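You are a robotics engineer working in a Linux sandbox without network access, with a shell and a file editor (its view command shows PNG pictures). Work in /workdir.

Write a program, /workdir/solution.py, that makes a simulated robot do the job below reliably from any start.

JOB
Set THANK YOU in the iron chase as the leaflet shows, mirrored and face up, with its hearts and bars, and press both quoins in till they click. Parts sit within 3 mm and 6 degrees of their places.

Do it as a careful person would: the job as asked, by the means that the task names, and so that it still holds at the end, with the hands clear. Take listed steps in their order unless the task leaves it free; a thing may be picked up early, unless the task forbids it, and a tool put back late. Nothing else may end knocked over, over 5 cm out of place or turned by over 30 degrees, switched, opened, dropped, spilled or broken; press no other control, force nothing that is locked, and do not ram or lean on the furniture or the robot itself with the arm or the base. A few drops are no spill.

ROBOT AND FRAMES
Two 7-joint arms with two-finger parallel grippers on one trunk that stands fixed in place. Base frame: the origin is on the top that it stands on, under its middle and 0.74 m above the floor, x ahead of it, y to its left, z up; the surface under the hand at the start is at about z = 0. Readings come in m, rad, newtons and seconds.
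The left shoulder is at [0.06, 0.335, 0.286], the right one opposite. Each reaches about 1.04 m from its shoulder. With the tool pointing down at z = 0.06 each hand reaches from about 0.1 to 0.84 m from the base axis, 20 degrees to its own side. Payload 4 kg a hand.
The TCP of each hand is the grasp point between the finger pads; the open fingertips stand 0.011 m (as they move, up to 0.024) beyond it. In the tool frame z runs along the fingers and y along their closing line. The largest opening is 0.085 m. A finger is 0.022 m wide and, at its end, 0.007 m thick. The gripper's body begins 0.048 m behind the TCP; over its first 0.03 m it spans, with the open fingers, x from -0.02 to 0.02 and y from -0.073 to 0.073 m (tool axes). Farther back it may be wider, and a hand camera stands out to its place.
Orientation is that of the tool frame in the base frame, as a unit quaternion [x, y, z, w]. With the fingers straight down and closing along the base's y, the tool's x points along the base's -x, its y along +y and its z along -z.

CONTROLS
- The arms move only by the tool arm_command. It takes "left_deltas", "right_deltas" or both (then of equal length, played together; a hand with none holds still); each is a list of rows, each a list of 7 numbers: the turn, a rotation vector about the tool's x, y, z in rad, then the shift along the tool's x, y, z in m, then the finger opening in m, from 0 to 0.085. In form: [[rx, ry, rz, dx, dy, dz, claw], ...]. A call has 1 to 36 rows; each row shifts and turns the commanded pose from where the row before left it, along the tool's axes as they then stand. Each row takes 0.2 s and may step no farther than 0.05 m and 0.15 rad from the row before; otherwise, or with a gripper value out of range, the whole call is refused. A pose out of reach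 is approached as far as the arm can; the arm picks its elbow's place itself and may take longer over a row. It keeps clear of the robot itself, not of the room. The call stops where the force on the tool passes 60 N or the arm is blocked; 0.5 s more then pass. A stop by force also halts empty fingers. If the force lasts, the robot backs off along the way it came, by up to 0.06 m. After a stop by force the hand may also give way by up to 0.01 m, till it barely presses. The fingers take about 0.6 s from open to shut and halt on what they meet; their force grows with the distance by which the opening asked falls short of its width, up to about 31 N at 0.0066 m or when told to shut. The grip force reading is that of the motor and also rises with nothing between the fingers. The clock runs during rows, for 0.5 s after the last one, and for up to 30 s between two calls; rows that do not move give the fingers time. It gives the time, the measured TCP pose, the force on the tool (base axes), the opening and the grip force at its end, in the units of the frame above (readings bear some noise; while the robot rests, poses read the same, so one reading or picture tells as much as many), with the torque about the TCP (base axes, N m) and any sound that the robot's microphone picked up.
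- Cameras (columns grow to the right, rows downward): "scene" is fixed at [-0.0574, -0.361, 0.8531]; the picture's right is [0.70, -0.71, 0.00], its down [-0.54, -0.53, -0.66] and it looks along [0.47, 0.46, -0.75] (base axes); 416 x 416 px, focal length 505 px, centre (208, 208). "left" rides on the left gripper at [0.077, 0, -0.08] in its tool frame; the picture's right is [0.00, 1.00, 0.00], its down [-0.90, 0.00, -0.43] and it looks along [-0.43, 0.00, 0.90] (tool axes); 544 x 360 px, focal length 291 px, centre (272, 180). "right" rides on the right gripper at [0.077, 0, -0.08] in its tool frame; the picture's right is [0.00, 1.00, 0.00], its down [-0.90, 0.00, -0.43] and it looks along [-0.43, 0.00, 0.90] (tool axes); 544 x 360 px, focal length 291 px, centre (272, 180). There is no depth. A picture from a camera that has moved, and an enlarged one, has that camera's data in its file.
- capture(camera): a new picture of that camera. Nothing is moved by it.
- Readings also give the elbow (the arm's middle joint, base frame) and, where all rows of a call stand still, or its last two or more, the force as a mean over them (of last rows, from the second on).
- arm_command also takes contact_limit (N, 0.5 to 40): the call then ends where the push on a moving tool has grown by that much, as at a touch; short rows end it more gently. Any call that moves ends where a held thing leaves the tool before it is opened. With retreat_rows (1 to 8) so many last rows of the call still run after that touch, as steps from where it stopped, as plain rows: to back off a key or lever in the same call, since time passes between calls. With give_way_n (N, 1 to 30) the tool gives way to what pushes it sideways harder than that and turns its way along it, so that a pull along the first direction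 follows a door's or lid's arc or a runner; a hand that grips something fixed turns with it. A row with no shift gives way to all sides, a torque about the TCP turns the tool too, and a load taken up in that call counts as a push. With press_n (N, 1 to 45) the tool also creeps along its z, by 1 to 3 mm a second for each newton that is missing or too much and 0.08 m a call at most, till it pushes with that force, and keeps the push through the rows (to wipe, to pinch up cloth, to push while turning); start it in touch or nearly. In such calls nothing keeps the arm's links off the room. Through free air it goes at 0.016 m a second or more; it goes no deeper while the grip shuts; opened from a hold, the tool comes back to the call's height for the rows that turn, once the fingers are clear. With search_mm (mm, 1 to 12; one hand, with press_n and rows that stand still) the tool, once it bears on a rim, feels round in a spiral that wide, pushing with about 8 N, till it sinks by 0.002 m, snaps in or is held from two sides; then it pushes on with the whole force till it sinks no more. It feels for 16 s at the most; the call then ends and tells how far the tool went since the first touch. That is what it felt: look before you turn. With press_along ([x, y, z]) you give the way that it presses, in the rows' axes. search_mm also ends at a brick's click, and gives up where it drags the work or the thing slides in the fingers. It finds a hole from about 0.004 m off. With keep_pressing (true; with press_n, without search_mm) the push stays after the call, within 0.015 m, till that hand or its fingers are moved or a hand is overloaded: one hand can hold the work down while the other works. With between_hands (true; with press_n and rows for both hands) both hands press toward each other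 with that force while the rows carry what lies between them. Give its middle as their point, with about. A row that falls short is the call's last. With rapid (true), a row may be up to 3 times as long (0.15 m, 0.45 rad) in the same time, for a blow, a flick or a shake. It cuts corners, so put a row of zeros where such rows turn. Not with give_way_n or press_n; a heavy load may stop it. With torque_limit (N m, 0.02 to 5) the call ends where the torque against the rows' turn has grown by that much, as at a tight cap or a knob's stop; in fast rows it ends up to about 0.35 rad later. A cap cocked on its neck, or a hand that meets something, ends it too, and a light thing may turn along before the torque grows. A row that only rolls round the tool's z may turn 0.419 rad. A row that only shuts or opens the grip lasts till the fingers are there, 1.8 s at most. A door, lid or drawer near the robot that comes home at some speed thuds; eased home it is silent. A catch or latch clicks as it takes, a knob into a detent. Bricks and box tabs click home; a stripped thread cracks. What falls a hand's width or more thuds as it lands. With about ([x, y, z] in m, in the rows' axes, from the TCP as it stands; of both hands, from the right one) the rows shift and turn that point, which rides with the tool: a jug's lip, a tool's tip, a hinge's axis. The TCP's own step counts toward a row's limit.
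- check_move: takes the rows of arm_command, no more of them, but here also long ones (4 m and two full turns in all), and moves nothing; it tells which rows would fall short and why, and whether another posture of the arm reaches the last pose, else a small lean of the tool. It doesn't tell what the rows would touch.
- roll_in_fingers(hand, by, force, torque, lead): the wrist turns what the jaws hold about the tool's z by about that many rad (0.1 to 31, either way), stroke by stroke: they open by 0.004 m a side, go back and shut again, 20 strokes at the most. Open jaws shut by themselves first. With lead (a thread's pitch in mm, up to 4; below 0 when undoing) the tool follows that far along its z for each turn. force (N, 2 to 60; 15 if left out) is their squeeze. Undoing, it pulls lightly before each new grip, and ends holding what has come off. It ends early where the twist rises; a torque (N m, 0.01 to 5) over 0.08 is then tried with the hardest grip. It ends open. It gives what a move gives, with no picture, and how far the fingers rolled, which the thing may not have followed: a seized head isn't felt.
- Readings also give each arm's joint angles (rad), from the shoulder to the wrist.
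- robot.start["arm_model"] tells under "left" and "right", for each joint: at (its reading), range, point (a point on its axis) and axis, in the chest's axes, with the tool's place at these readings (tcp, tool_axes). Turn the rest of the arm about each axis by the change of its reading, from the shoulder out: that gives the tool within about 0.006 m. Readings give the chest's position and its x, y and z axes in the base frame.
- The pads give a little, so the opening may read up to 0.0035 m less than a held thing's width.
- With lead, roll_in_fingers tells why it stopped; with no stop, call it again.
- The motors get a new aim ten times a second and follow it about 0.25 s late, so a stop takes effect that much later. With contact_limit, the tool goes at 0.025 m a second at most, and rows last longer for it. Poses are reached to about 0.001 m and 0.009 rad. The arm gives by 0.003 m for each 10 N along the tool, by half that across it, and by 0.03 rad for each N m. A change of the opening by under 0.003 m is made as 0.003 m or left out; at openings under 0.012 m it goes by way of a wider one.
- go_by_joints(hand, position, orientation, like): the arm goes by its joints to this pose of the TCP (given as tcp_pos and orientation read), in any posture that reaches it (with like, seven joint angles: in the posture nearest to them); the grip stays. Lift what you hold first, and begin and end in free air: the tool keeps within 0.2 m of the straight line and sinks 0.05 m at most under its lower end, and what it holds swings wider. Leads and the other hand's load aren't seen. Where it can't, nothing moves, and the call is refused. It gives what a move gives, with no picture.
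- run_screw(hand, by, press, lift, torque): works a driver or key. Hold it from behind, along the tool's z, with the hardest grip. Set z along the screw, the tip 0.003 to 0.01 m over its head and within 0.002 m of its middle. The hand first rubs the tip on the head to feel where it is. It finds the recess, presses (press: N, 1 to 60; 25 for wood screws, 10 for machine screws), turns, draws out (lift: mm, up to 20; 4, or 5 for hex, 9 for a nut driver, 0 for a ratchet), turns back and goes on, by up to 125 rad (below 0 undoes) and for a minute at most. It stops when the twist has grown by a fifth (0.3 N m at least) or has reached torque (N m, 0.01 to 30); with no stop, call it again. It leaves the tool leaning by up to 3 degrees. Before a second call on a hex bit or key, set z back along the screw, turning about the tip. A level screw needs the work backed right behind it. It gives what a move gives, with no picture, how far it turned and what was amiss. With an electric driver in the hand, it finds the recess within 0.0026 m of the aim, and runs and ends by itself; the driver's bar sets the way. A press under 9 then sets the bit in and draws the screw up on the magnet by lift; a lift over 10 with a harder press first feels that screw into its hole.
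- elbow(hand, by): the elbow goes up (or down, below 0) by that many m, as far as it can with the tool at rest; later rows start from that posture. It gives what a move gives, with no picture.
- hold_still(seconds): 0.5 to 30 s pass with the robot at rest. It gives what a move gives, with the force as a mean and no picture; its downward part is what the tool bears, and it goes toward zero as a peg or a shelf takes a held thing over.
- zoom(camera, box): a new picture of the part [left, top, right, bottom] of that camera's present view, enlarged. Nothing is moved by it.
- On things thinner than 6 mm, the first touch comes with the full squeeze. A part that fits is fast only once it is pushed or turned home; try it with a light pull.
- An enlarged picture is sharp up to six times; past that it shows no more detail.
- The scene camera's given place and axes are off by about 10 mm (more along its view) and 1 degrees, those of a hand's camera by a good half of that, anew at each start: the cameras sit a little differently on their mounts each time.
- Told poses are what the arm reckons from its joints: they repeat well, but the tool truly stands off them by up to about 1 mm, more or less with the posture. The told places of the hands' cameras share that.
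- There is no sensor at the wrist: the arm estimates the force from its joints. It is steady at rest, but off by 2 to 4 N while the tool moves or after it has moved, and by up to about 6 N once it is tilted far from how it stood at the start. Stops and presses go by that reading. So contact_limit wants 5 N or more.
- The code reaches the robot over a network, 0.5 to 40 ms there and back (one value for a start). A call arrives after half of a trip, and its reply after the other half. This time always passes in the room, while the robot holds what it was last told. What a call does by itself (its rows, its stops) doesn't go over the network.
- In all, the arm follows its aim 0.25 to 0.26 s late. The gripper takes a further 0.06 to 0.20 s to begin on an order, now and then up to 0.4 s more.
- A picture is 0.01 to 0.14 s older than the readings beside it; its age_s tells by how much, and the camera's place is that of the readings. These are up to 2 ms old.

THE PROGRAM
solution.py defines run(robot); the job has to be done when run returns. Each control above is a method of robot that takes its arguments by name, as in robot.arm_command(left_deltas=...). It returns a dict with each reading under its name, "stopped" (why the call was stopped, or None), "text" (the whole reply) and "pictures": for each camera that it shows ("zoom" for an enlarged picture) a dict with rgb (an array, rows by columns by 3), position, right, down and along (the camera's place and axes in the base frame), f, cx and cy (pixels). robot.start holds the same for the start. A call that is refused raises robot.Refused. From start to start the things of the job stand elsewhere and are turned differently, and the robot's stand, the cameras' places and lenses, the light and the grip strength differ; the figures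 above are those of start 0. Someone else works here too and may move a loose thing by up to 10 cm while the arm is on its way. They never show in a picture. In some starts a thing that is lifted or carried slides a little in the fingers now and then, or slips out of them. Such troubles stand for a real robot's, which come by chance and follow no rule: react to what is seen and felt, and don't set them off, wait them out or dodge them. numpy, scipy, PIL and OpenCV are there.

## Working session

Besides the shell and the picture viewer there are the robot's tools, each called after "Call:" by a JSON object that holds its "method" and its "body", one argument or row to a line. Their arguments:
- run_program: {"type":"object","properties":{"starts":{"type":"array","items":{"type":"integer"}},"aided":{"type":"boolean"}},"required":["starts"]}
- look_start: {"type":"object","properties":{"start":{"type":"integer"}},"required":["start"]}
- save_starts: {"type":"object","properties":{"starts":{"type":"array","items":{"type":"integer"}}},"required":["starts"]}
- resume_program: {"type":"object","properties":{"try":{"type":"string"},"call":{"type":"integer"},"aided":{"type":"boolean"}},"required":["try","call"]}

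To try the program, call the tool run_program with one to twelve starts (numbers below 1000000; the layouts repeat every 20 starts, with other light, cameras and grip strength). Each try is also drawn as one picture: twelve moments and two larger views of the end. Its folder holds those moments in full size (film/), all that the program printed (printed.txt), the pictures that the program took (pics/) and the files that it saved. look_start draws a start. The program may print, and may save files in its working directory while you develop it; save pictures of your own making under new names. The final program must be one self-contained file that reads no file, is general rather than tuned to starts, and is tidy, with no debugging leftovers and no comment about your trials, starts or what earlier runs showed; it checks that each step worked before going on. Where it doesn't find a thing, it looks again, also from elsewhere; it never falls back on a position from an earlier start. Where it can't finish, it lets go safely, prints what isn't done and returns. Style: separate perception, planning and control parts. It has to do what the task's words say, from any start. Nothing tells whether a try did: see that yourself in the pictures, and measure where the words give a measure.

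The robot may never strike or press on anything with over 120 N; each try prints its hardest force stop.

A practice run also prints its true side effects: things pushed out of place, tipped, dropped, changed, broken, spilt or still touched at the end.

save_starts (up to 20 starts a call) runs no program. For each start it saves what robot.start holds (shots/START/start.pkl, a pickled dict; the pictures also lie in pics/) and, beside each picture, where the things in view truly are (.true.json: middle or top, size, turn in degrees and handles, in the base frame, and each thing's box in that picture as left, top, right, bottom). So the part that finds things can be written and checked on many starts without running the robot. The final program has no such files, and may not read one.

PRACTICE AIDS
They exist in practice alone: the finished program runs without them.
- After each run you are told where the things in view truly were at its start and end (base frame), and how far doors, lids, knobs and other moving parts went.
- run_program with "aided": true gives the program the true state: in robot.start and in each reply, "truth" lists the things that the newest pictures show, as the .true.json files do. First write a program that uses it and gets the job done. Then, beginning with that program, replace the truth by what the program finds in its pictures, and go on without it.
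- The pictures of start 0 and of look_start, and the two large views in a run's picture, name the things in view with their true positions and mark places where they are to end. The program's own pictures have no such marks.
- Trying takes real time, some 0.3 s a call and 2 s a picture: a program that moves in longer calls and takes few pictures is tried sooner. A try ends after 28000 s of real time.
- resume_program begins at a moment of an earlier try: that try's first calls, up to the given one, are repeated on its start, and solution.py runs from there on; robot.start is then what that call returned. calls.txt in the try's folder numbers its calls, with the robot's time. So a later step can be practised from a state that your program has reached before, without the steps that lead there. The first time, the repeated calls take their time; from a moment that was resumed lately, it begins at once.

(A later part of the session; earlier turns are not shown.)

```bash
cd /workdir && cat src/d_find.py
```

```text
# ================================================================ perception: the parts

SURE = 0.62                                     # a part counts as seen from here on
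PATCH = 37                                      # side of a block's template, in mm
BEVEL = 0.25 * MM                               # by which worn edges make a part look smaller
BLOCK_YAWS = np.radians(np.arange(0, 360, 7.5))


def looks_like(material, colours):
    """How well each colour suits the material, from 0 to 1."""
    mean = colours.mean(-1) + 15
    yellow, red = colours @ YELLOW / mean, colours @ RED / mean
    margin = {"type": np.minimum(yellow - 0.14, yellow - 0.7 * red),
              "wood": np.minimum(red - 0.1, red - 0.9 * yellow),
              "brass": np.minimum(yellow - 0.1, yellow - 1.5 * red),
              "steel": 0.16 - np.maximum(np.abs(yellow), np.abs(red))}[material]
    return np.clip(margin / 0.08, 0, 1)


@lru_cache
def block_templates():
    """For each block and yaw: the bare wood on its top, with zero mean and unit length, and the pixels that count."""
    labels, templates, masks = list(product(BLOCKS.values(), BLOCK_YAWS)), [], []

    def painted(outlines, yaw):
        canvas = np.zeros((4 * PATCH, 4 * PATCH), np.float32)
        corners = [np.round((o @ spin(yaw)[:2, :2].T / MM * 4 + 2 * PATCH - 0.5) * 8).astype(np.int32) for o in outlines]
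        return cv2.resize(cv2.fillPoly(canvas, corners, 1.0, shift=3), (PATCH, PATCH), interpolation=cv2.INTER_AREA)

    for kind, yaw in labels:
        wood = cv2.GaussianBlur(painted([rectangle(*kind.size[:2]), *kind.face], yaw), (0, 0), 0.9).ravel()
        mask = painted([rectangle(*kind.size[:2] + 4 * MM)], yaw).ravel() > 0.5
        templates.append(unit((wood - wood[mask].mean()) * mask))
        masks.append(mask)
    return labels, np.array(templates, np.float32), np.array(masks, np.float32)


def read_block(yellow, row, column, play=7):
    """The block that best explains a plan (1 mm cells) near that cell: its match, kind, yaw and offset (m)."""
    labels, templates, masks = block_templates()
    reach = PATCH // 2 + play
    patch = cv2.getRectSubPix(yellow, (2 * reach + 1,) * 2, (float(column), float(row)))
    windows = np.lib.stride_tricks.sliding_window_view(patch, (PATCH, PATCH)).reshape(-1, PATCH ** 2)
    spread = windows ** 2 @ masks.T - (windows @ masks.T) ** 2 / masks.sum(1)
    matches = windows @ templates.T / np.sqrt(np.maximum(spread, 1.0))
    window, label = np.unravel_index(matches.argmax(), matches.shape)
    return (matches.max(), *labels[label], (np.array(divmod(window, 2 * play + 1))[::-1] - play) * MM)


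def plan_of(view, height, cell, screens):
    """A square plan of what the view shows at that height: its frame, its colours and where it is valid."""
    middle = view.ground(view.size * [0.5, 0.4], height)
    half = min(1.25 * view.size[0] / 2 * view.pixel_size(middle), 0.4)
    frame = level(*middle)
    colours, valid = view.plan(frame, (half, half), cell)
    for screen in screens:
        steps = np.linspace(-half, half, 100)
        grid = np.dstack([*np.meshgrid(steps, steps), np.zeros((100, 100))])
        valid &= cv2.resize(screen.hides(view.pose.p, frame.out(grid)).astype(np.uint8), valid.shape) == 0
    return frame, colours, valid


def sight_blocks(view, screens):
    """Guesses at upright blocks in one view, each with its score."""
    height = TRAY_FLOOR / 2 + BLOCKS["K"].size[2] + RELIEF / 2
    frame, colours, valid = plan_of(view, height, MM, screens)
    yellow = np.ascontiguousarray(colours @ YELLOW)
    wood = looks_like("type", colours) * valid
    spread = np.minimum(*(ndimage.minimum_filter1d(box_means(wood, (24 * MM, 9 * MM)[::order], MM), 13, axis)
                          for order, axis in ((1, 0), (-1, 1))))
    for row, column in peaks(cv2.GaussianBlur(spread, (0, 0), 4), 0.12, 15)[:40]:
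        match, kind, yaw, offset = read_block(yellow, row, column)
        if match > 0.6:
            top = frame.out(np.r_[(np.array([column, row]) - len(valid) // 2) * MM + offset, 0])
            yield match, Part(kind, level(*top[:2], height - (kind.size[2] + RELIEF) / 2, yaw))


def sight_boxes(view, kinds, screens, cell=1.5 * MM):
    """Guesses at plain boxes of these kinds in one view, each with its score."""
    height = TRAY_FLOOR / 2 + np.mean([kind.size[2] for kind in kinds])
    frame, colours, valid = plan_of(view, height, cell, screens)
    logs, middle = np.log(colours + 15), len(valid) // 2
    suits = {m: (looks_like(m, colours) * valid).astype(np.float32) for m in {kind.material for kind in kinds}}
    best = {kind: np.zeros((2, *valid.shape), np.float32) for kind in kinds}
    for degrees in range(0, 90, 5):
        def turned(image, by=degrees):
            return cv2.warpAffine(image, cv2.getRotationMatrix2D((middle, middle), by, 1), valid.shape)
        flat, seen = turned(logs), turned(valid.astype(np.float32)) > 0.99
        slopes = [np.sqrt(cv2.transform(cv2.Sobel(cv2.blur(flat, size), -1, *way, scale=1 / 8) ** 2, np.ones((1, 3)) / 3))
                  for way, size in (((1, 0), (1, 3)), ((0, 1), (3, 1)))]
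        edges = [np.clip((slopes[k] - slopes[1 - k]) / 0.05, 0, 1) * seen for k in (0, 1)]
        for kind, order in product(kinds, (1, -1)):
            size = kind.size[:2][::order]
            score = box_means(turned(suits[kind.material]), size * 0.7, cell)
            score *= 1 - box_means(np.maximum(*edges), np.maximum(size - 9 * MM, 0), cell)
            for axis in (0, 1):
                sides = box_means(edges[axis], size * (1 - AXES[axis, :2]) * 0.85, cell)
                offset = size * AXES[axis, :2] / 2
                score *= np.sqrt(np.abs(at_offset(sides, offset, cell) * at_offset(sides, -offset, cell)))
            score = turned(score, -degrees)
            better = score > best[kind][0]
            best[kind][0][better], best[kind][1][better] = score[better], degrees + 45 * (1 - order)
    for kind, (scores, degrees) in best.items():
        for row, column in peaks(scores, 0.12, 13)[:4]:
            top = frame.out(np.r_[(np.array([column, row]) - middle) * cell, 0])
            pose = level(*top[:2], height - kind.size[2] / 2, np.radians(degrees[row, column]))
            yield scores[row, column], Part(kind, pose)


class Letter(Prism):
    """A block's raised letter, as far as it stands out against the bare wood round it."""
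    CELL, MARGIN = 0.1 * MM, 0.5 * MM

    def __init__(self, kind):
        super().__init__(kind.face, kind.size[2] / 2 + RELIEF, YELLOW, dark_down_to=kind.size[2] / 2)
        self.half = kind.size / 2
        corners = [np.round((outline + self.half[:2]) / self.CELL).astype(np.int32) for outline in kind.face]
        self.ink = cv2.fillPoly(np.zeros(np.round(kind.size[1::-1] / self.CELL).astype(int), np.uint8), corners, 1)

    def hides(self, eye, points):
        hidden = np.zeros(len(points), bool)
        for height in np.linspace(self.half[2], self.top, 5):
            share = (height - points[:, 2:]) / (eye[2] - points[:, 2:])
            cells = (points + share * (eye - points) + self.half)[:, 1::-1] / self.CELL
            hidden |= (ndimage.map_coordinates(self.ink, cells.T, order=0) > 0) & (share[:, 0] > -1e-6)
        return hidden

    def seen_from(self, eye):
        points, seen = super().seen_from(eye)
        behind = eye + (points - eye) * (self.half[2] - eye[2]) / (points[:, 2:] - eye[2]) + self.MARGIN * self.outward
        on_wood = np.all(np.abs(behind[:, :2]) < self.half[:2], axis=1)
        return points, seen & on_wood & ~self.hides(eye, behind)


class Silhouette(Edges):
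    """The edges of a box where a side that faces the eye meets one that doesn't."""

    def __init__(self, size, tone, letter=None):
        super().__init__([(a * size, b * size, unit(a + b)) for a, b in combinations(CORNERS, 2) if length(a - b) == 1], tone)
        self.letter, long = letter, np.argmax(size)
        self.sides = np.where(self.along[:, long] == 0, 12 + (self.points[:, long] > 0), self.sides)    # an end is one side

    def seen_from(self, eye):
        seen = np.sum((eye - self.points) * self.outward > 0, axis=1) == 1
        if self.letter:
            seen &= ~self.letter.hides(eye, self.points - Letter.MARGIN * self.outward * [1, 1, 0])
        return self.points, seen


@lru_cache
def prisms_of(kind):
    """The edges by which a part is known: wood by its outline and its letter, metal by its shining top."""
    if kind.face:
        letter = Letter(kind)
        return Silhouette(kind.size - BEVEL, -YELLOW, letter), letter
    if kind.material == "wood":
        return (Silhouette(kind.size - BEVEL, -RED),)
    return (Prism([rectangle(*kind.size[:2])], kind.size[2] / 2, -BRIGHT),)


def top_colours(view, part, across=(-0.3, 0.3)):
    """Colours along lines on the part's top that run its long way, at these shares of its width."""
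    order = 1 if part.kind.size[0] > part.kind.size[1] else -1
    points = [[(*(run, off)[::order], 0.5) for run in np.linspace(-0.28, 0.28, 9)] for off in across]
    return view.colours_at(view.project(part.pose.out(np.array(points) * part.kind.size)))


def shows_slot(view, part):
    shades = top_colours(view, part, np.arange(-8, 9) / 40).mean((1, 2))
    return shades[5:-5].min() < 0.85 * shades[[0, -1]].min()


def fills(view, part):
    """How well a bar's colour fills it from end to end, and stops there."""
    along, half = part.pose.R[:, 0], part.kind.size[0] / 2
    toward = unit(np.cross(np.cross(along, view.pose.p - part.pose.p), along))
    across = np.cross(along, toward)
    runs = np.array([-half + 5 * MM, -half / 3, half / 3, half - 5 * MM, -half - 5 * MM, half + 5 * MM])
    offsets = np.array([[5 * toward + side * across for side in (-3, 0, 3)]] * 4 + [np.outer((-7, 0, 7), toward)] * 2)
    pixels = view.project(part.pose.p + runs[:, None, None] * along + offsets * MM)
    suits = looks_like(part.kind.material, view.colours_at(pixels, 1.0))
    return np.r_[suits[:4].mean(1), 1 - suits[4:].min(1)][view.shows(pixels).all(1)].min(initial=1.0)


def proof(part, traces):
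    """How surely the traces of one view show this part at its pose, from 0 to 1."""
    view, outline = traces[0].view, support(traces[:1], part.pose)
    if part.kind.face:
        return min(support(traces[1:], part.pose), 0.3 + outline)
    if part.kind.material == "wood":
        return (outline + fills(view, part)) / 2
    sides = [support(traces, part.pose, side) for side in set(traces[0].prism.sides[traces[0].seen])] or [0.5]
    colour = looks_like(part.kind.material, top_colours(view, part)).mean()
    slot = not part.kind.slotted or shows_slot(view, part)
    return min(np.mean(sides), min(sides) + 0.3, colour + 0.3) * slot


def fit_part(part, views, reaches, ways=SHIFT_AND_YAW, screens=()):
    """The part moved in those ways till it fits the views, and with the sureness that they give it."""
    prisms = prisms_of(part.kind)
    pose, traces = fit_edges(views, prisms, part.pose, reaches, ways, screens)
    proofs = [proof(part.at(pose), traces[k:k + len(prisms)]) for k in range(0, len(traces), len(prisms))]
    return Part(part.kind, pose, float(np.mean(proofs)))


def surest(parts):
    return max(parts, key=lambda part: part.sure)


def overlap(a, b):
    return min(a.box.distance(b.pose.p), b.box.distance(a.pose.p)) < 2 * MM


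def guess_parts(view, screens):
    """Guesses at the upright parts in a wide view, the likeliest first."""
    guesses = (*sight_blocks(view, screens), *sight_boxes(view, FURNITURE, screens))
    return [part for _, part in sorted(guesses, key=lambda guess: -guess[0]) if view.share_of(part.box.corners) > 0.7]


def slid_to(part, view, foot):
    """The part moved along the line of sight to its top, till it rests at that height."""
    ray = part.pose.out(UP * part.kind.size[2] / 2) - view.pose.p
    return part.at(part.pose.shifted(ray * (foot - part.foot) / ray[2]))


def examine(guess, view):
    """What a close view shows where the guess lies. A block's letter is read anew."""
    options = [guess]
    if guess.kind.face:
        frame = level(*guess.pose.out(UP * (guess.kind.size[2] + RELIEF) / 2))
        _, kind, yaw, offset = read_block(view.plan(frame, (0.03, 0.03), MM)[0] @ YELLOW, 30, 30)
        options += [Part(kind, level(*guess.pose.p + np.r_[offset, 0], yaw + flip)) for flip in (0, np.pi)]
    rough = surest(fit_part(option, [view], (4, 2.5, 1.5)) for option in options)
    if rough.sure < SURE:
        along = guess.pose.R[:, np.argmax(guess.kind.size)]
        rough = surest(fit_part(guess.at(guess.pose.shifted(along * s * MM)), [view], (4, 2.5, 1.5)) for s in (-7, 0, 7))
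    part = fit_part(rough, [view], (2.5, 1.5, 0.8), WITH_HEIGHT)
    return slid_to(part, view, guess.foot) if abs(part.foot - guess.foot) < 0.04 * view.pose.p[2] else rough


def locate(guess, views, floors):
    """The same from two close views, which give the height too."""
    starts = (examine(slid_to(guess, views[-1], foot), views[-1]) for foot in {guess.foot, *floors})
    part = surest(fit_part(start, views, (3, 1.5, 0.8), WITH_HEIGHT) for start in starts)
    floor = min(floors, key=lambda height: abs(height - part.foot))
    return fit_part(slid_to(part, views[-1], floor) if abs(floor - part.foot) < 2.5 * MM else part, views[-1:], (1.5, 0.8))


def see_held(part, view):
    """The part between the fingers. One view can't tell a slide from a sink, so its word counts half."""
    x, y, _ = view.tool.R.T
    seen = fit_part(part, [view], (3, 1.5, 0.8), np.array([[*x, 0, 0, 0], [*y, 0, 0, 0]]))
    pose = part.pose.shifted((seen.pose.p - part.pose.p) / 2) if seen.sure > SURE else part.pose
    return Part(part.kind, pose.shifted(y * ((view.tool.p - pose.p) @ y)), seen.sure)


def see_in_chase(parts, view, chase):
    """The parts that are expected there as a view shows them, measured against the chase in that same view."""
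    seen, traces = fit_edges([view], [CHASE_FRAME], chase, (2.5, 1.5, 0.8), screens=[part.box for part in parts])
    shift = (seen if support(traces, seen) > 0.6 else chase) @ chase.inverse()
    parts = [part.at(shift @ part.pose) for part in parts]
    offsets = sorted(product((0, 4, 8, 12, 16, 20, -4), (0, -4, -8, -12, 4)), key=np.linalg.norm)
    for k, part in sorted(enumerate(parts), key=lambda item: not item[1].kind.face):
        screens = [other.box.grown((0.5 if part.kind.face else 1.5) * MM) for other in parts[:k] + parts[k + 1:]]
        parts[k] = replace(part, sure=0.0)
        for offset in offsets:
            if parts[k].sure < 0.7:
                guess = part.at(part.pose.shifted(chase.R[:, :2] @ offset * MM))
                other = fit_part(guess, [view], (2.5, 1.5, 0.8), screens=screens)
                parts[k] = other if other.sure > parts[k].sure + 0.15 else parts[k]
    return [part.at(shift.inverse() @ part.pose) for part in parts]


def is_bare(views, spot, radius, screens):
    """Whether the nearest view that shows all the ground round the spot shows no edge on it."""
    corners = spot.out(np.c_[rectangle(2 * radius, 2 * radius), np.zeros(4)])
    for view in sorted(views, key=lambda view: length(view.pose.p - spot.p)):
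        if view.share_of(corners) == 1 and not any(screen.hides(view.pose.p, corners).any() for screen in screens):
            colours, valid = view.plan(spot, (radius, radius), 2 * MM)
            flat = cv2.blur(np.log(colours + 15), (2, 2))
            return valid.all() and np.hypot(*np.gradient(flat, axis=(0, 1))).max() < 0.05
    return False
```

```bash
cd /workdir && cat src/e_plan.py
```

```text
# ================================================================ planning: the scene, reach and routes

DOWN = np.diag([-1.0, 1.0, -1.0])
UPPER_ARM, FOREARM, LINK = 0.421, 0.314, 0.09
HOVER = 0.05                    # the hand comes down on everything from this far above it
ROW_TURN = 0.135                # rad a row
SLACK = 0.06                    # rad that a chosen pose leaves to every joint


def column(foot, radius, height):
    """Four boxes that together make an eight-sided column."""
    half = np.array([radius, radius * np.tan(np.pi / 8)])
    return [box_between((*-half, 0), (*half, height), foot.turned(spin(k * np.pi / 4))) for k in range(4)]


class Scene:
    """What is known to stand on the table."""

    def __init__(self, shoulders):
        self.robot = [box_between((-0.022, -0.022, 0), (0.022, 0.022, 0.9), Pose(AXES[0] * 0.008, turn([0, -0.15, 0]))),
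                      box_between((-0.1, -0.036, 0), (0.082, 0.036, 0.095)), *column(level(0, 0, 0), 0.06, 0.06),
                      *(box for shoulder in shoulders for box in column(level(*shoulder[:2], 0), 0.052, 0.2))]
        self.chase = self.leaflet = None
        self.parts, self.views = [], []             # the loose parts; wide views of the table
        self.bumps = []                             # where fingertips met something low, such as a tray's rim
        self.filled, self.locked = {}, set()        # the part at each slot; the slots whose quoins have clicked

    @property
    def leaflet_box(self):
        return box_between((*-LEAFLET / 2, -0.09), (*LEAFLET / 2, 0), self.leaflet)

    @property
    def screens(self):
        return [self.leaflet_box, *self.robot] if self.leaflet else []

    def obstacles(self, but=None, floor=0.0):
        """All that the hand must keep off. Till the leaflet is found, that is everything ahead below its height."""
        boxes = [box_between((-2, -2, -1), (2, 2, floor)), *self.robot]
        if not self.leaflet:
            boxes += [box_between((0.25, -2, 0), (2, 2, LEAFLET[1] * np.sin(LEAFLET_SLOPE) + 0.01)),
                      box_between((-2, -2, 0), (2, 2, 0.12))]
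        else:
            inner, outer = CHASE_INSIDE / 2, CHASE_INSIDE / 2 + WALL
            boxes += [self.leaflet_box.grown(8 * MM),
                      box_between((-2, 0.16, 0), (2, 1, 1), level(*self.leaflet.p[:2], 0, self.leaflet.yaw)),
                      box_between((*-CHASE_PLATE / 2, -FLOOR), (*CHASE_PLATE / 2, 0), self.chase)]
            boxes += [box_between((*side * low, 0), (*side * outer, WALL_HEIGHT), self.chase) for side in (-1, 1)
                      for low in (np.array([inner[0], -outer[1]]), np.array([-outer[0], inner[1]]))]
        boxes += [part.box for part in self.parts + list(self.filled.values()) if part is not but]
        return Solid.of(boxes + self.bumps)

    def note_bump(self, tool, opening):
        for tip in finger_boxes(opening)[::2]:
            corners = tool.out(tip.corners)
            foot = level(*corners.mean(0)[:2], 0, lean_and_yaw(tool)[1])
            if corners[:, 2].min() < TRAY_RIM + 2.5 * MM:
                self.bumps.append(box_between((-PAD / 2, -TIP / 2, 0), (PAD / 2, TIP / 2, TRAY_RIM), foot))

    def floors_at(self, point):
        """The heights at which a part may rest there."""
        return [FLOOR] if np.all(np.abs(self.chase.into(point)[:2]) < CHASE_PLATE / 2) else [0.0, TRAY_FLOOR]

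    def home_of(self, slot, part):
        """The slot's pose; of a symmetric part's two, the one that it is nearer to."""
        home = self.chase @ slot.pose
        return home.turned(spin(np.pi)) if part.kind.symmetric and home.R[:, 0] @ part.pose.R[:, 0] < 0 else home

    def misfit(self, slot, part):
        """How the part lies off its slot: the offset in the chase's axes, and the angle."""
        home = self.home_of(slot, part)
        return (part.pose.p - home.p) @ self.chase.R, home.angle_to(part.pose)

    def error(self, slot):
        """How far the slot's part lies off it, as a share of what the job allows.

        The walls keep packed parts from lying too far left or away; a quoin has play till it is pressed in.
        """
        offset, angle = self.misfit(slot, self.filled[slot])
        play = 1.5 * MM if slot.kind.slotted and slot not in self.locked else 0.0
        off = offset[:2] if slot.kind.slotted else np.maximum(offset[:2] * [1, -1], 0)
        return max((length(off) - play) / TOLERANCE, angle / ANGLE_TOLERANCE)

    def best_for(self, slot):
        """The loose part to work on for this slot, if one is known."""
        home = self.chase @ slot.pose
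        return max((part for part in self.parts if part.kind is slot.kind), default=None,
                   key=lambda part: min(part.sure, 0.8) - 0.2 * home.apart(part.pose))

    def update(self, old, new):
        self.parts = [part for part in self.parts if part is not old] + [new] * (new is not None)
        return new


def tool_axes(yaw, pitch=0.0):
    """Fingers down, turned about the upright and then leant about their closing line."""
    return spin(yaw) @ DOWN @ turn([0, pitch, 0])


def lean_and_yaw(tool):
    axis = np.cross(UP, -tool.R[:, 2])
    lean = unit(axis) * np.arctan2(length(axis), -tool.R[2, 2])
    return lean, Pose(tool.p, turn(-lean) @ tool.R @ DOWN).yaw


@lru_cache
def hand_boxes(opening):
    return finger_boxes(opening) + linkage_boxes(opening) + HAND_BODY


def link_between(a, b):
    along = unit(b - a)
    across = unit(np.cross(UP, along))
    return Box(Pose((a + b) / 2, np.array([along, across, np.cross(along, across)]).T), np.array([length(b - a), LINK, LINK]))


@dataclass(frozen=True, eq=False)
class Limb:
    """An arm with its elbow up, as far as planning needs it."""
    side: str
    shoulder: np.ndarray

    @property
    def outward(self):
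        return np.sign(self.shoulder[1])

    def posture(self, tool):
        """The elbow, the wrist, the joints' angles, and how far (rad) these are from their limits."""
        wrist = tool.out([0, 0, -WRIST])
        reach = wrist - self.shoulder
        span = np.clip(length(reach), 0.2, UPPER_ARM + FOREARM - MM)
        ahead = unit(reach * [1, 1, 0])
        stoop = (np.arccos(unit(reach)[2])
                 - np.arccos((UPPER_ARM ** 2 + span ** 2 - FOREARM ** 2) / (2 * UPPER_ARM * span)))
        elbow = self.shoulder + UPPER_ARM * (np.sin(stoop) * ahead + np.cos(stoop) * UP)
        flex = np.arccos((span ** 2 - UPPER_ARM ** 2 - FOREARM ** 2) / (2 * UPPER_ARM * FOREARM))
        hinge = np.cross(unit(wrist - elbow), tool.R[:, 2])
        bend = np.arccos(np.clip(unit(wrist - elbow) @ tool.R[:, 2], -1, 1))
        twist = np.arctan2(hinge @ tool.R[:, 0], -hinge @ tool.R[:, 1])
        slack = min(stoop - 0.05, flex - 0.45, 2.45 - flex, 2.05 - bend, hinge @ np.cross(UP, ahead) - 0.08,
                    2.8 - abs(twist))
        bearing = np.arctan2(ahead[1], ahead[0])
        return elbow, wrist, [-self.outward * bearing, stoop, 0.0, flex, 0.0, bend, -self.outward * twist], slack

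    def slack(self, tool):
        return self.posture(tool)[3]

    def awkwardness(self, tool):
        _, _, joints, slack = self.posture(tool)
        return 0.1 * abs(joints[6] - 1) + 2 * max(0.25 - slack, 0)

    def room(self, tool, hand, obstacles):
        """How far the hand (a solid in the tool's axes) and the links stay from the obstacles."""
        elbow, wrist, _, _ = self.posture(tool)
        links = Solid.of([link_between(self.shoulder, elbow), link_between(elbow, wrist)])
        return min(hand.at(tool).gap(obstacles), links.gap(obstacles))

    def room_down_to(self, tool, opening, obstacles):
        """The same on the way straight down to the pose; below zero if that is out of reach."""
        poses = [tool.shifted(UP * rise) for rise in (0, HOVER, 0.01, 0.022)]
        if min(self.slack(pose) for pose in poses[:2]) < SLACK:
            return -1.0
        hand = Solid.of(hand_boxes(opening))
        room = self.room(tool, hand, obstacles)
        return min(room, *(hand.at(pose).gap(obstacles) for pose in poses[1:])) if room > 0 else room

    @property
    def rest_pose(self):
        return Pose(self.shoulder * [1, 1, 0] + [0.37, 0.1 * self.outward, 0.33], tool_axes(self.outward * np.pi / 2))


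def glide(start, goal, stride, via=None, long_way=False):
    """The poses, a row apart, from start to goal. The tool leans and turns evenly on the way."""
    (lean0, yaw0), (lean1, yaw1) = lean_and_yaw(start), lean_and_yaw(goal)
    swing = wrap(yaw1 - yaw0)
    swing -= long_way * np.sign(swing) * 2 * np.pi
    points = np.array([start.p, goal.p] if via is None else [start.p, via, goal.p])
    runs = np.r_[0, np.cumsum(length(np.diff(points, axis=0)) + 1e-9)]
    count = int(max(runs[-1] / stride, np.hypot(swing, length(lean1 - lean0)) / ROW_TURN)) + 1
    return [Pose(np.array([np.interp(share * runs[-1], runs, column) for column in points.T]),
                 turn(lean0 + share * (lean1 - lean0)) @ spin(yaw0 + share * swing) @ DOWN)
            for share in np.arange(1, count + 1) / count]


def plan_route(limb, start, goal, hand, obstacles, stride):
    """The shortest of a few ways that stays in reach and clear of the obstacles; or None."""
    least_slack = min(limb.slack(start) - 0.02, limb.slack(goal) - 0.02, 0.0)
    least_room = min(0.8 * limb.room(start, hand, obstacles) - MM, 0.8 * limb.room(goal, hand, obstacles), 6 * MM)
    height = max(start.p[2], goal.p[2])
    vias = product(np.arange(0.15, 0.6, 0.1), np.arange(-0.55, 0.6, 0.1), (height, height + 0.08))
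    vias = sorted(map(np.array, vias), key=lambda via: length(via - start.p) + length(via - goal.p))
    for via, long_way in product([None] + vias[:60], (False, True)):
        path = glide(start, goal, stride, via, long_way)
        if (all(limb.slack(pose) > least_slack for pose in path)
                and all(limb.room(pose, hand, obstacles) > least_room for pose in path)):
            return path
    return None


def viewpoints(limb, scene, target, distance, yaw, slant, raised):
    """Tool poses whose camera sees the target, so many rad above the picture's middle; those most as wished first."""
    obstacles, hand = scene.obstacles(), Solid.of(hand_boxes(OPEN))
    changes = product(np.radians(np.arange(-150, 181, 30)), (0, -0.15, 0.15, 0.3, 0.45, -0.3), (1, 0.85, 1.2))
    for swing, nod, scale in sorted(changes, key=lambda c: 0.5 * abs(c[0]) + 2 * abs(c[1]) + 2 * abs(c[2] - 1)):
        axes = tool_axes(yaw + swing, LENS_TILT - raised - slant - nod)
        tool = Pose(target - axes @ LENS.out(turn([raised, 0, 0]) @ UP * distance * scale), axes)
        if (limb.slack(tool) > SLACK and limb.room(tool, hand, obstacles) > 0.015
                and not any(screen.hides(tool.out(LENS.p), target) for screen in scene.screens)):
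            yield tool


# ================================================================ planning: grips, transfers and pushes

LEANS = np.radians([0, *range(10, 61, 10), *range(-10, -61, -10)])
LEAST_ROOM = 0.3 * MM


@dataclass(frozen=True)
class Method:
    """How a kind of part is brought to its slot. Lengths are in mm."""
    across: int                 # the part's axis along which the fingers close
    tips: float                 # the fingertips' height above its foot
    set_off: tuple = (0, 0)     # where it is set down, seen from its slot: the fingers need that room
    along: float = 0            # how far to the right of its middle it is taken
    push_tips: float = 0        # the fingertips' height when they push it home; a quoin isn't pushed


def method_for(kind):
    return {LONG_BAR: Method(1, 5, (16, -5), 48, 9.5), SIDE_BAR: Method(1, 7, (7, -9), 0, 9.5),
            BRASS_QUOIN: Method(0, 13), STEEL_QUOIN: Method(1, 13)}.get(kind, Method(1, 10, (5, -11), 0, 7.5))


@dataclass(frozen=True, eq=False)
class Pick:
    limb: Limb
    tool: Pose
    width: float                # of the part between the fingers
    opening: float              # with which they come down
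    cost: float


@dataclass(frozen=True, eq=False)
class Transfer:
    pick: Pick
    target: Pose                # of the part
    cost: float
    final: bool = False         # into the chase, not to a place on the way


def gripping(part, across, sign, lean, tips, along):
    """The tool closed on that axis of the part, its tips' middle at that height and that far to the side."""
    closing = sign * part.pose.R[:, across]
    sideways = unit(np.cross(part.pose.R[:, across], UP))
    axes = np.array([-sign * sideways, closing, np.cross(-sign * sideways, closing)]).T @ turn([0, lean, 0])
    middle = part.pose.at_height(part.foot + tips).p + along * sideways
    return Pose(middle - axes[:, 2] * tip_reach(part.kind.size[across]), axes)


def shortfall(room, wished):
    return max(1 - room / wished, 0)


def distinct(options, pick_of):
    """The options by rising cost; of those that take the part with the same arm and the same axes, only the first."""
    first = {}
    for option in sorted(options, key=lambda option: option.cost):
        first.setdefault((pick_of(option).limb, *pick_of(option).tool.R.round(2).flat), option)
    return list(first.values())


def plan_picks(hands, scene, part, grips):
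    """The ways to take the part with these grips (cost, axis, tool). Hands: each limb with its tool's pose."""
    obstacles = scene.obstacles(part, min(part.foot, TRAY_FLOOR))
    for (limb, (now, surcharge)), (cost, across, tool) in product(hands.items(), grips):
        width = part.kind.size[across]
        for spare in (16 * MM, 9 * MM, 5 * MM):
            opening = round(min(width + spare, OPEN), 4)
            room = limb.room_down_to(tool, opening, obstacles)
            if room > 2 * MM or room == -1:
                break
        if room > LEAST_ROOM:
            cost += (surcharge + limb.awkwardness(tool) + shortfall(room, 4 * MM) + shortfall(spare, 16 * MM)
                     + 0.05 * now.angle_to(tool))
            yield Pick(limb, tool, width, opening, cost)


def upright_grips(part, across, tips, alongs):
    """Grips on a part that stays the way up that it is. On a tray the fingertips keep above its rim."""
    top = part.box.corners[:, 2].max() - part.foot - (RELIEF if part.kind.face else 0)
    if part.foot > TRAY_FLOOR / 2 or part.kind.face:
        tips = max(tips, TRAY_RIM + MM - part.foot)
    for sign, lean, rise, (shift, along) in product((1, -1), LEANS, np.arange(0, 7, 2) * MM, alongs):
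        height = tips + rise + 0.25 * PAD * abs(np.sin(lean))
        if height - PAD / 2 * abs(np.sin(lean)) < top - 4 * MM and height < top - 2 * MM:
            cost = 3 * abs(lean) + 0.15 * (rise + abs(shift)) / MM
            yield cost, across, gripping(part, across, sign, lean, height, along + shift)


def setting_cost(limb, tool, width, obstacles):
    """What it costs to set a part down with the tool there and let go; infinite where that can't be done."""
    room = limb.room_down_to(tool, round(width + 4 * MM, 4), obstacles)
    return limb.awkwardness(tool) + shortfall(room, 1.5 * MM) if room > LEAST_ROOM else np.inf


def direct_transfers(hands, scene, part, slot):
    """The ways to bring the part to its slot with one grip."""
    method, obstacles = method_for(part.kind), scene.obstacles(part)
    target = scene.chase @ slot.pose.shifted(np.r_[method.set_off, 0] * MM)
    for end in (1, -1) if part.kind.symmetric else (1,):
        goal = target.turned(spin(np.pi * (end < 0)))
        alongs = [(shift * MM, end * method.along * MM) for shift in (0, -3, 3)]
        grips = list(upright_grips(part, method.across, method.tips * MM, alongs))
        for pick in plan_picks(hands, scene, part, grips):
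            cost = setting_cost(pick.limb, goal @ part.pose.inverse() @ pick.tool, pick.width, obstacles)
            if cost < np.inf:
                yield Transfer(pick, goal, pick.cost + cost, final=True)


def free_spots(scene, part):
    """Places of bare, even ground with room for the part and the hand; the handiest first."""
    radius, obstacles = length(part.kind.size[:2]) / 2 + 0.025, scene.obstacles(part, -0.05)
    space = Solid.of(column(level(0, 0, 0), radius, 0.15))
    spots = [level(x, y, 0) for x in np.arange(0.12, 0.56, 0.03) for y in np.arange(-0.42, 0.43, 0.03)]
    rated = sorted((spot.apart(scene.chase) + 0.3 * spot.apart(part.pose) - 3 * room, k) for k, spot in enumerate(spots)
                   if (room := space.at(spot).gap(obstacles, 0.06)) > 0)
    chosen = []
    for _, k in rated:
        if all(spots[k].apart(other) > 0.05 for other in chosen) and is_bare(scene.views, spots[k], radius, scene.screens):
            chosen.append(spots[k])
            yield spots[k]


def staging_transfers(hands, scene, part):
    """The ways to bring the part to a free spot, where it can be taken anew."""
    kind, grips = part.kind, []
    for across in (axis for axis in (0, 1) if kind.size[axis] < OPEN - 8 * MM):
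        play = max(kind.size[1 - across] / 2 - 12 * MM, 5 * MM)
        alongs = [(share * 3 * MM, share * (play - 3 * MM)) for share in (0, -1, 1)]
        grips += upright_grips(part, across, min(method_for(kind).tips, 10) * MM, alongs)
    picks = distinct(plan_picks(hands, scene, part, grips), lambda pick: pick)[:12]
    obstacles = scene.obstacles(part)
    for rank, spot in enumerate(islice(free_spots(scene, part), 6)):
        for pick, swing in product(picks, np.radians([0, 45, -45, 90, -90, 180])):
            goal = level(*spot.p[:2], kind.size[2] / 2, scene.chase.yaw + swing)
            tool = goal @ part.pose.inverse() @ pick.tool
            cost = pick.cost + setting_cost(pick.limb, tool, pick.width, obstacles) + 0.1 * rank + 0.1 * abs(swing)
            if cost < np.inf:
                yield Transfer(pick, goal, cost + 4 + 3 * shortfall(pick.limb.slack(tool), 0.3))


def plan_transfers(hands, scene, part, slot):
    """The ways to bring the part on toward its slot, the best first. Without a slot it is laid aside."""
    if slot:
        yield from distinct(direct_transfers(hands, scene, part, slot), lambda transfer: transfer.pick)[:10]
    yield from distinct(staging_transfers(hands, scene, part), lambda transfer: transfer.pick)


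@dataclass(frozen=True, eq=False)
class Push:
    """A stroke of the shut fingertips, and where it leaves the part."""
    start: Pose
    end: Pose
    moved: Part


def plan_push(limb, now, scene, part, slot, axis):
    """The best stroke that drives the part to the far wall (axis 1) or the left one (axis 0); or None."""
    way, side = scene.chase.R[:, axis] * (2 * axis - 1), scene.chase.R[:, 1 - axis]
    tips, obstacles = method_for(part.kind).push_tips * MM, scene.obstacles(part)
    home, thick = scene.home_of(slot, part), tips + TIP_LENGTH < part.kind.size[2]
    back, home_back = (min(Part(part.kind, pose).box.corners @ way) for pose in (part.pose, home))
    options = []
    for quarter, shift, run_up in product(range(4), (0, -3, 3, -6, 6), (3, 1.5)):
        lead = (FINGER if thick else TIP) if quarter % 2 != axis else PAD / 2
        middle = Pose(part.pose.p + side * shift * MM, tool_axes(scene.chase.yaw + quarter * np.pi / 2))
        middle = middle.at_height(FLOOR + tips + tip_reach(0))
        start, stop = (middle.shifted(way * (face - lead - middle.p @ way)) for face in (back - run_up * MM, home_back))
        room = limb.room_down_to(start, 0.0, obstacles)
        if room > LEAST_ROOM:
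            cost = (2 * shortfall(room, 4 * MM) + 0.03 * abs(shift) + 0.5 * (run_up < 3) + 0.2 * now.angle_to(start)
                    + limb.awkwardness(start))
            options.append((cost, start, stop.shifted(way * 2 * MM)))
    if not options:
        return None
    moved = Pose(part.pose.p + way * ((home.p - part.pose.p) @ way), home.R)
    return Push(*min(options, key=lambda option: option[0])[1:], part.at(moved))
```

```bash
cd /workdir && cat src/f_control.py dev.py
```

```text
# ================================================================ control

MOST_ROWS = 36
SWIFT, CARRYING, CAREFUL, FEELING = 0.04, 0.025, 0.012, 0.003       # m a row


class Trouble(Exception):
    """A step did not go as planned."""


class Arm:
    """One arm: it follows lists of poses, grips, and takes pictures."""

    def __init__(self, robot, side):
        self.robot, self.side, self.camera = robot, side, Camera()
        self.limb = Limb(side, np.r_[robot.start["arm_model"][side]["point"][0][:2], robot.start["chest position"][2]])
        self.datum = level(0, 0, 0)         # takes the arm's own reckoning to the frame that both arms share
        self.opening, self.clicks = OPEN, 0
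        self.held = None                    # the part in the fingers, with its pose in the tool's axes
        self.note(robot.start)
        self.first_view = self.view_of(robot.start["pictures"][side])

    def note(self, reply):
        axes = Rotation.from_quat(reply[self.side + "_orientation"]).as_matrix()
        self.reckoned = Pose(np.array(reply[self.side + "_tcp_pos"]), axes)
        self.width = reply[self.side + "_gripper_width"]
        self.joints = reply[self.side + "_joint angles"]
        self.stopped = reply.get("stopped")
        self.clicks += any(sound in str(reply.get("heard")) for sound in ("snap", "click"))

    @property
    def pose(self):
        return self.datum @ self.reckoned

    @property
    def load(self):
        """The held part where it is now."""
        return self.held.at(self.pose @ self.held.pose)

    @property
    def solid(self):
        return Solid.of(hand_boxes(round(self.width, 3)) + ([self.held.box] if self.held else []))

    @property
    def gripping(self):
        """Whether something keeps the fingers from closing as far as they were told."""
        return self.width > self.opening + 4 * MM

    @property
    def wound_up(self):
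        """Whether the elbow has strayed so far from upright that the arm would soon meet its joints' ends."""
        return self.joints[1] < 0.05 or abs(self.joints[2]) > 1.4

    def rows(self, poses, aim=None):
        return [np.round([*rotvec_of(a.R.T @ b.R), *a.into(b.p), self.opening], 7).tolist()
                for a, b in zip([aim or self.pose] + poses, poses)]

    def run(self, poses, aim=None, **options):
        """Sends the rows for these poses, and one that lets the arm settle."""
        rows = self.rows(poses + poses[-1:], aim)
        for first in range(0, len(rows), MOST_ROWS):
            self.note(self.robot.arm_command(**{self.side + "_deltas": rows[first:first + MOST_ROWS]}, **options))
            if self.stopped:
                break

    def can_follow(self, *paths):
        """Whether the robot itself finds these lists of poses in reach, one after the other."""
        poses = [pose for path in paths for pose in path[::-(len(path) // 15 + 1)][::-1]]
        try:
            return "every row is in reach" in self.robot.check_move(**{self.side + "_deltas": self.rows(poses)})["text"]
        except self.robot.Refused:
            return False

    def follow(self, poses):
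        self.run(poses)
        if self.stopped or length(self.pose.p - poses[-1].p) > 8 * MM or self.pose.angle_to(poses[-1]) > 0.05:
            raise Trouble(self.stopped or f"the {self.side} arm fell short")

    def move(self, goal, stride=CAREFUL):
        self.follow(glide(self.pose, goal, stride))

    def feel(self, goal, limit, slack=2.5 * MM, stride=FEELING):
        """Goes toward the goal till the tool meets something. Gives how far from the goal it stays.

        The force reading wanders, so a stop more than the slack short counts only if a second go gets no farther.
        """
        short = np.inf
        while True:
            self.run(glide(self.pose, goal, stride), contact_limit=limit)
            before, short = short, length(self.pose.p - goal.p)
            if not self.stopped and short > 1.5 * MM:
                self.run([self.pose], goal)     # a touch too soft to stop the call: the arm still aims at the goal
            if short < slack or before - short < 2 * MM:
                return short

    def unwind(self, goal):
        """Goes to the goal by the joints, and arrives with the elbow upright."""
        own = self.datum.inverse() @ goal
        try:
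            self.note(self.robot.go_by_joints(hand=self.side, position=own.p.tolist(), like=self.limb.posture(goal)[2],
                                              orientation=Rotation.from_matrix(own.R).as_quat().tolist()))
        except self.robot.Refused:
            self.move(goal, SWIFT)

    def set_fingers(self, opening):
        if opening != self.opening:
            self.opening = opening
            self.run([self.pose])

    def view_of(self, picture):
        return View(picture, self.camera, self.pose, self.width, self.datum)

    def look(self):
        return self.view_of(self.robot.capture(camera=self.side)["pictures"][self.side])

    def look_at(self, box, margin):
        """An enlarged picture of the box and that much round it."""
        size = self.first_view.size
        lens = self.pose @ self.first_view.tool.inverse() @ self.first_view.pose
        pixels = np.clip(self.first_view.project(box.grown(margin).corners, lens), 0, size)
        span = size * np.clip(np.max(np.ptp(pixels, axis=0) / size), 1 / 6, 1)
        corner = np.clip((pixels.min(0) + pixels.max(0) - span) / 2, 0, size - span)
        reply = self.robot.zoom(camera=self.side, box=[*corner.tolist(), *(corner + span).tolist()])
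        return self.view_of(reply["pictures"]["zoom"])


# ---------------- development logging (not part of the final program)
import pickle as _pk, time as _tm, traceback as _tb
np.set_printoptions(precision=1,suppress=True,linewidth=200)
_NAMES={'heart block':BLOCKS['heart'],'long bar':LONG_BAR,'side bar':SIDE_BAR,'long brass quoin':BRASS_QUOIN,'short steel quoin':STEEL_QUOIN}
_NAMES.update({f'letter {k.lower()} block':v for k,v in BLOCKS.items()})
class _D: n=0;t=0;truth=[];log=[];job=None;depth=0
class _Robot:
    def __init__(s,r): s.r=r;s.start=r.start;s.Refused=r.Refused
    def __getattr__(s,k):
        def f(**a):
            r=getattr(s.r,k)(**a);_D.n+=1;_D.t=r.get('time',_D.t)
            if 'left_contact_force' in r: _D.force=lambda side,r=r:np.array(r[side+'_contact_force'])
            if k in('capture','zoom'): _D.truth=r.get('truth') or [];_D.pic=getattr(_D,'pic',-1)+1
            if r.get('stopped') and 'changed by as much' not in r['stopped']: _p('STOP',r['stopped'][:90])
            if k=='arm_command' and not r.get('stopped') and ('short' in r['text'] or 'reach' in r['text']): _p('SHORT',r['text'][:160].replace('\n',' '))
            if r.get('heard'): _p('HEARD',r['heard'])
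            if k=='check_move' and 'every row is' not in r['text']: _p('CHECK',r['text'][r['text'].find('('):][:70])
            return r
        return f
def _p(*a): print(f'[{_D.n} {_D.t:.0f}s]',*a)
def _pose(p): return (p.p,p.R)
def _ser(x):
    if isinstance(x,Part): return ('Part',x.kind.name,_pose(x.pose),x.sure)
    if isinstance(x,Pose): return ('Pose',_pose(x))
    if isinstance(x,View): return ('View',getattr(x,'pic',None),_pose(x.told),_pose(x.camera.mount),x.camera.white,_pose(x.tool),x.opening,x.f,x.centre,getattr(x,'truth',[]))
    if isinstance(x,Box): return ('Box',_pose(x.pose),x.size)
    if isinstance(x,Kind): return ('Kind',x.name)
    if isinstance(x,(list,tuple)): return [_ser(a) for a in x]
    if isinstance(x,Camera): return None
    return x
def _err(part,truth=None):
    T=[t for t in (truth or _D.truth) if t['name'] in _NAMES]
    if not T: return ''
    t=min(T,key=lambda t:length(np.array(t['centre'])-part.pose.p));k=_NAMES[t['name']]
    e=(part.box.pose.p-t['centre'])*1e3
    if length(e)>20: return 'NOTHING THERE'
    dy=np.degrees(wrap(part.pose.yaw-np.radians(t['yaw']+(90 if k is SIDE_BAR else 0)),np.pi if k.symmetric else 2*np.pi))
    return ('' if k is part.kind else 'TRULY '+k.name+' ')+f"err {e} {dy:.1f} tilt {t['tilt']}"
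def _d(part): return f'{part.kind.name} {part.sure:.2f} {(part.pose.p*1e3).round()}' if part else 'None'
def _hook(name,after=None):
    old=globals()[name]
    def f(*a,**k):
        _D.depth+=1
        try: r=old(*a,**k)
        finally: _D.depth-=1
        if not _D.depth:
            _D.log.append((name,_D.n,_ser(a),_ser(r)))
            if after: after(a,r)
        return r
    globals()[name]=f
def _method(cls,name,after):
    old=getattr(cls,name)
    def f(s,*a,**k):
        r=old(s,*a,**k);after(s,a,r);return r
    setattr(cls,name,f)
def _tag(s,a,v): v.pic=getattr(_D,'pic','000_'+s.side);v.truth=_D.truth
_method(Arm,'view_of',_tag)
_hook('guess_parts');_hook('examine')
_hook('locate',lambda a,r:_p('  locate',_d(r),_err(r)))
_hook('see_held',lambda a,r:_p('  held',f'{r.sure:.2f}','moved',(r.pose.p-a[0].pose.p)@a[1].tool.R*1e3,f'{np.degrees(r.pose.angle_to(a[0].pose)):.1f}',_err(r)))
_hook('see_in_chase',lambda a,r:_p('  chase',len(r),r[-1].kind.name,'least %.2f'%min(p.sure for p in r),'worst %.1f'%max(min(length((p.pose.p-(a[2]@s.pose).p)[:2]) for s in FORME if s.kind is p.kind)*1e3 for p in r),_err(r[-1])))
_hook('calibrate',lambda a,r:_p('calibrate',len(a[1]),r and (r.p*1e3,round(np.degrees(r.yaw),2)),a[0].mount.p*1e3))
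for _n in ('see_fallen','guess_fallen'):
    if _n in globals(): _hook(_n,lambda a,r,n=_n:_p('  '+n,[(_d(p),round(np.degrees(p.pose.tilt)),_err(p)) for p in (r if isinstance(r,list) else [r]) if p]))
def _inv(s,a,r):
    _p('stock',len(s.scene.parts),'; '.join(f'{p.kind.name} {p.sure:.2f}'+('' if p.sure>0.8 else f' {(p.pose.p*1e3).round()}') for p in sorted(s.scene.parts,key=lambda p:p.kind.name)))
_method(Job,'prepare',_inv)
_method(Job,'choose_transfer',lambda s,a,r:_p('  plan',r.pick.limb.side,'final' if r.final else f'STAGE {r.target.p*1e3}',f'c{r.cost:.1f} lean {np.degrees(length(lean_and_yaw(r.pick.tool)[0])):.0f}','q',np.array(s.arm.joints)))
_method(Job,'lock',lambda s,a,r:_p('LOCK',a[0].kind.name,a[0] in s.scene.locked))
_method(Job,'push_home',lambda s,a,r:_p('    push',a[0].kind.name))
_method(Job,'search',lambda s,a,r:_p('searched',_d(s.scene.best_for(a[0]))))
_method(Arm,'feel',lambda s,a,r:_p(f'    feel {r*1e3:.1f}',(s.pose.p-a[0].p)*1e3,'F',_D.force(s.side)))
_method(Arm,'unwind',lambda s,a,r:_p('unwind',s.side))
_run=run
def run(robot):
    t0=_tm.process_time()
    try: _run(_Robot(robot))
    except Exception: print(_tb.format_exc()[-1500:])
    _pk.dump(_D.log,open('log.pkl','wb'));_p('END cpu %.0f'%(_tm.process_time()-t0))
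    print(' '*2600+'.')
```

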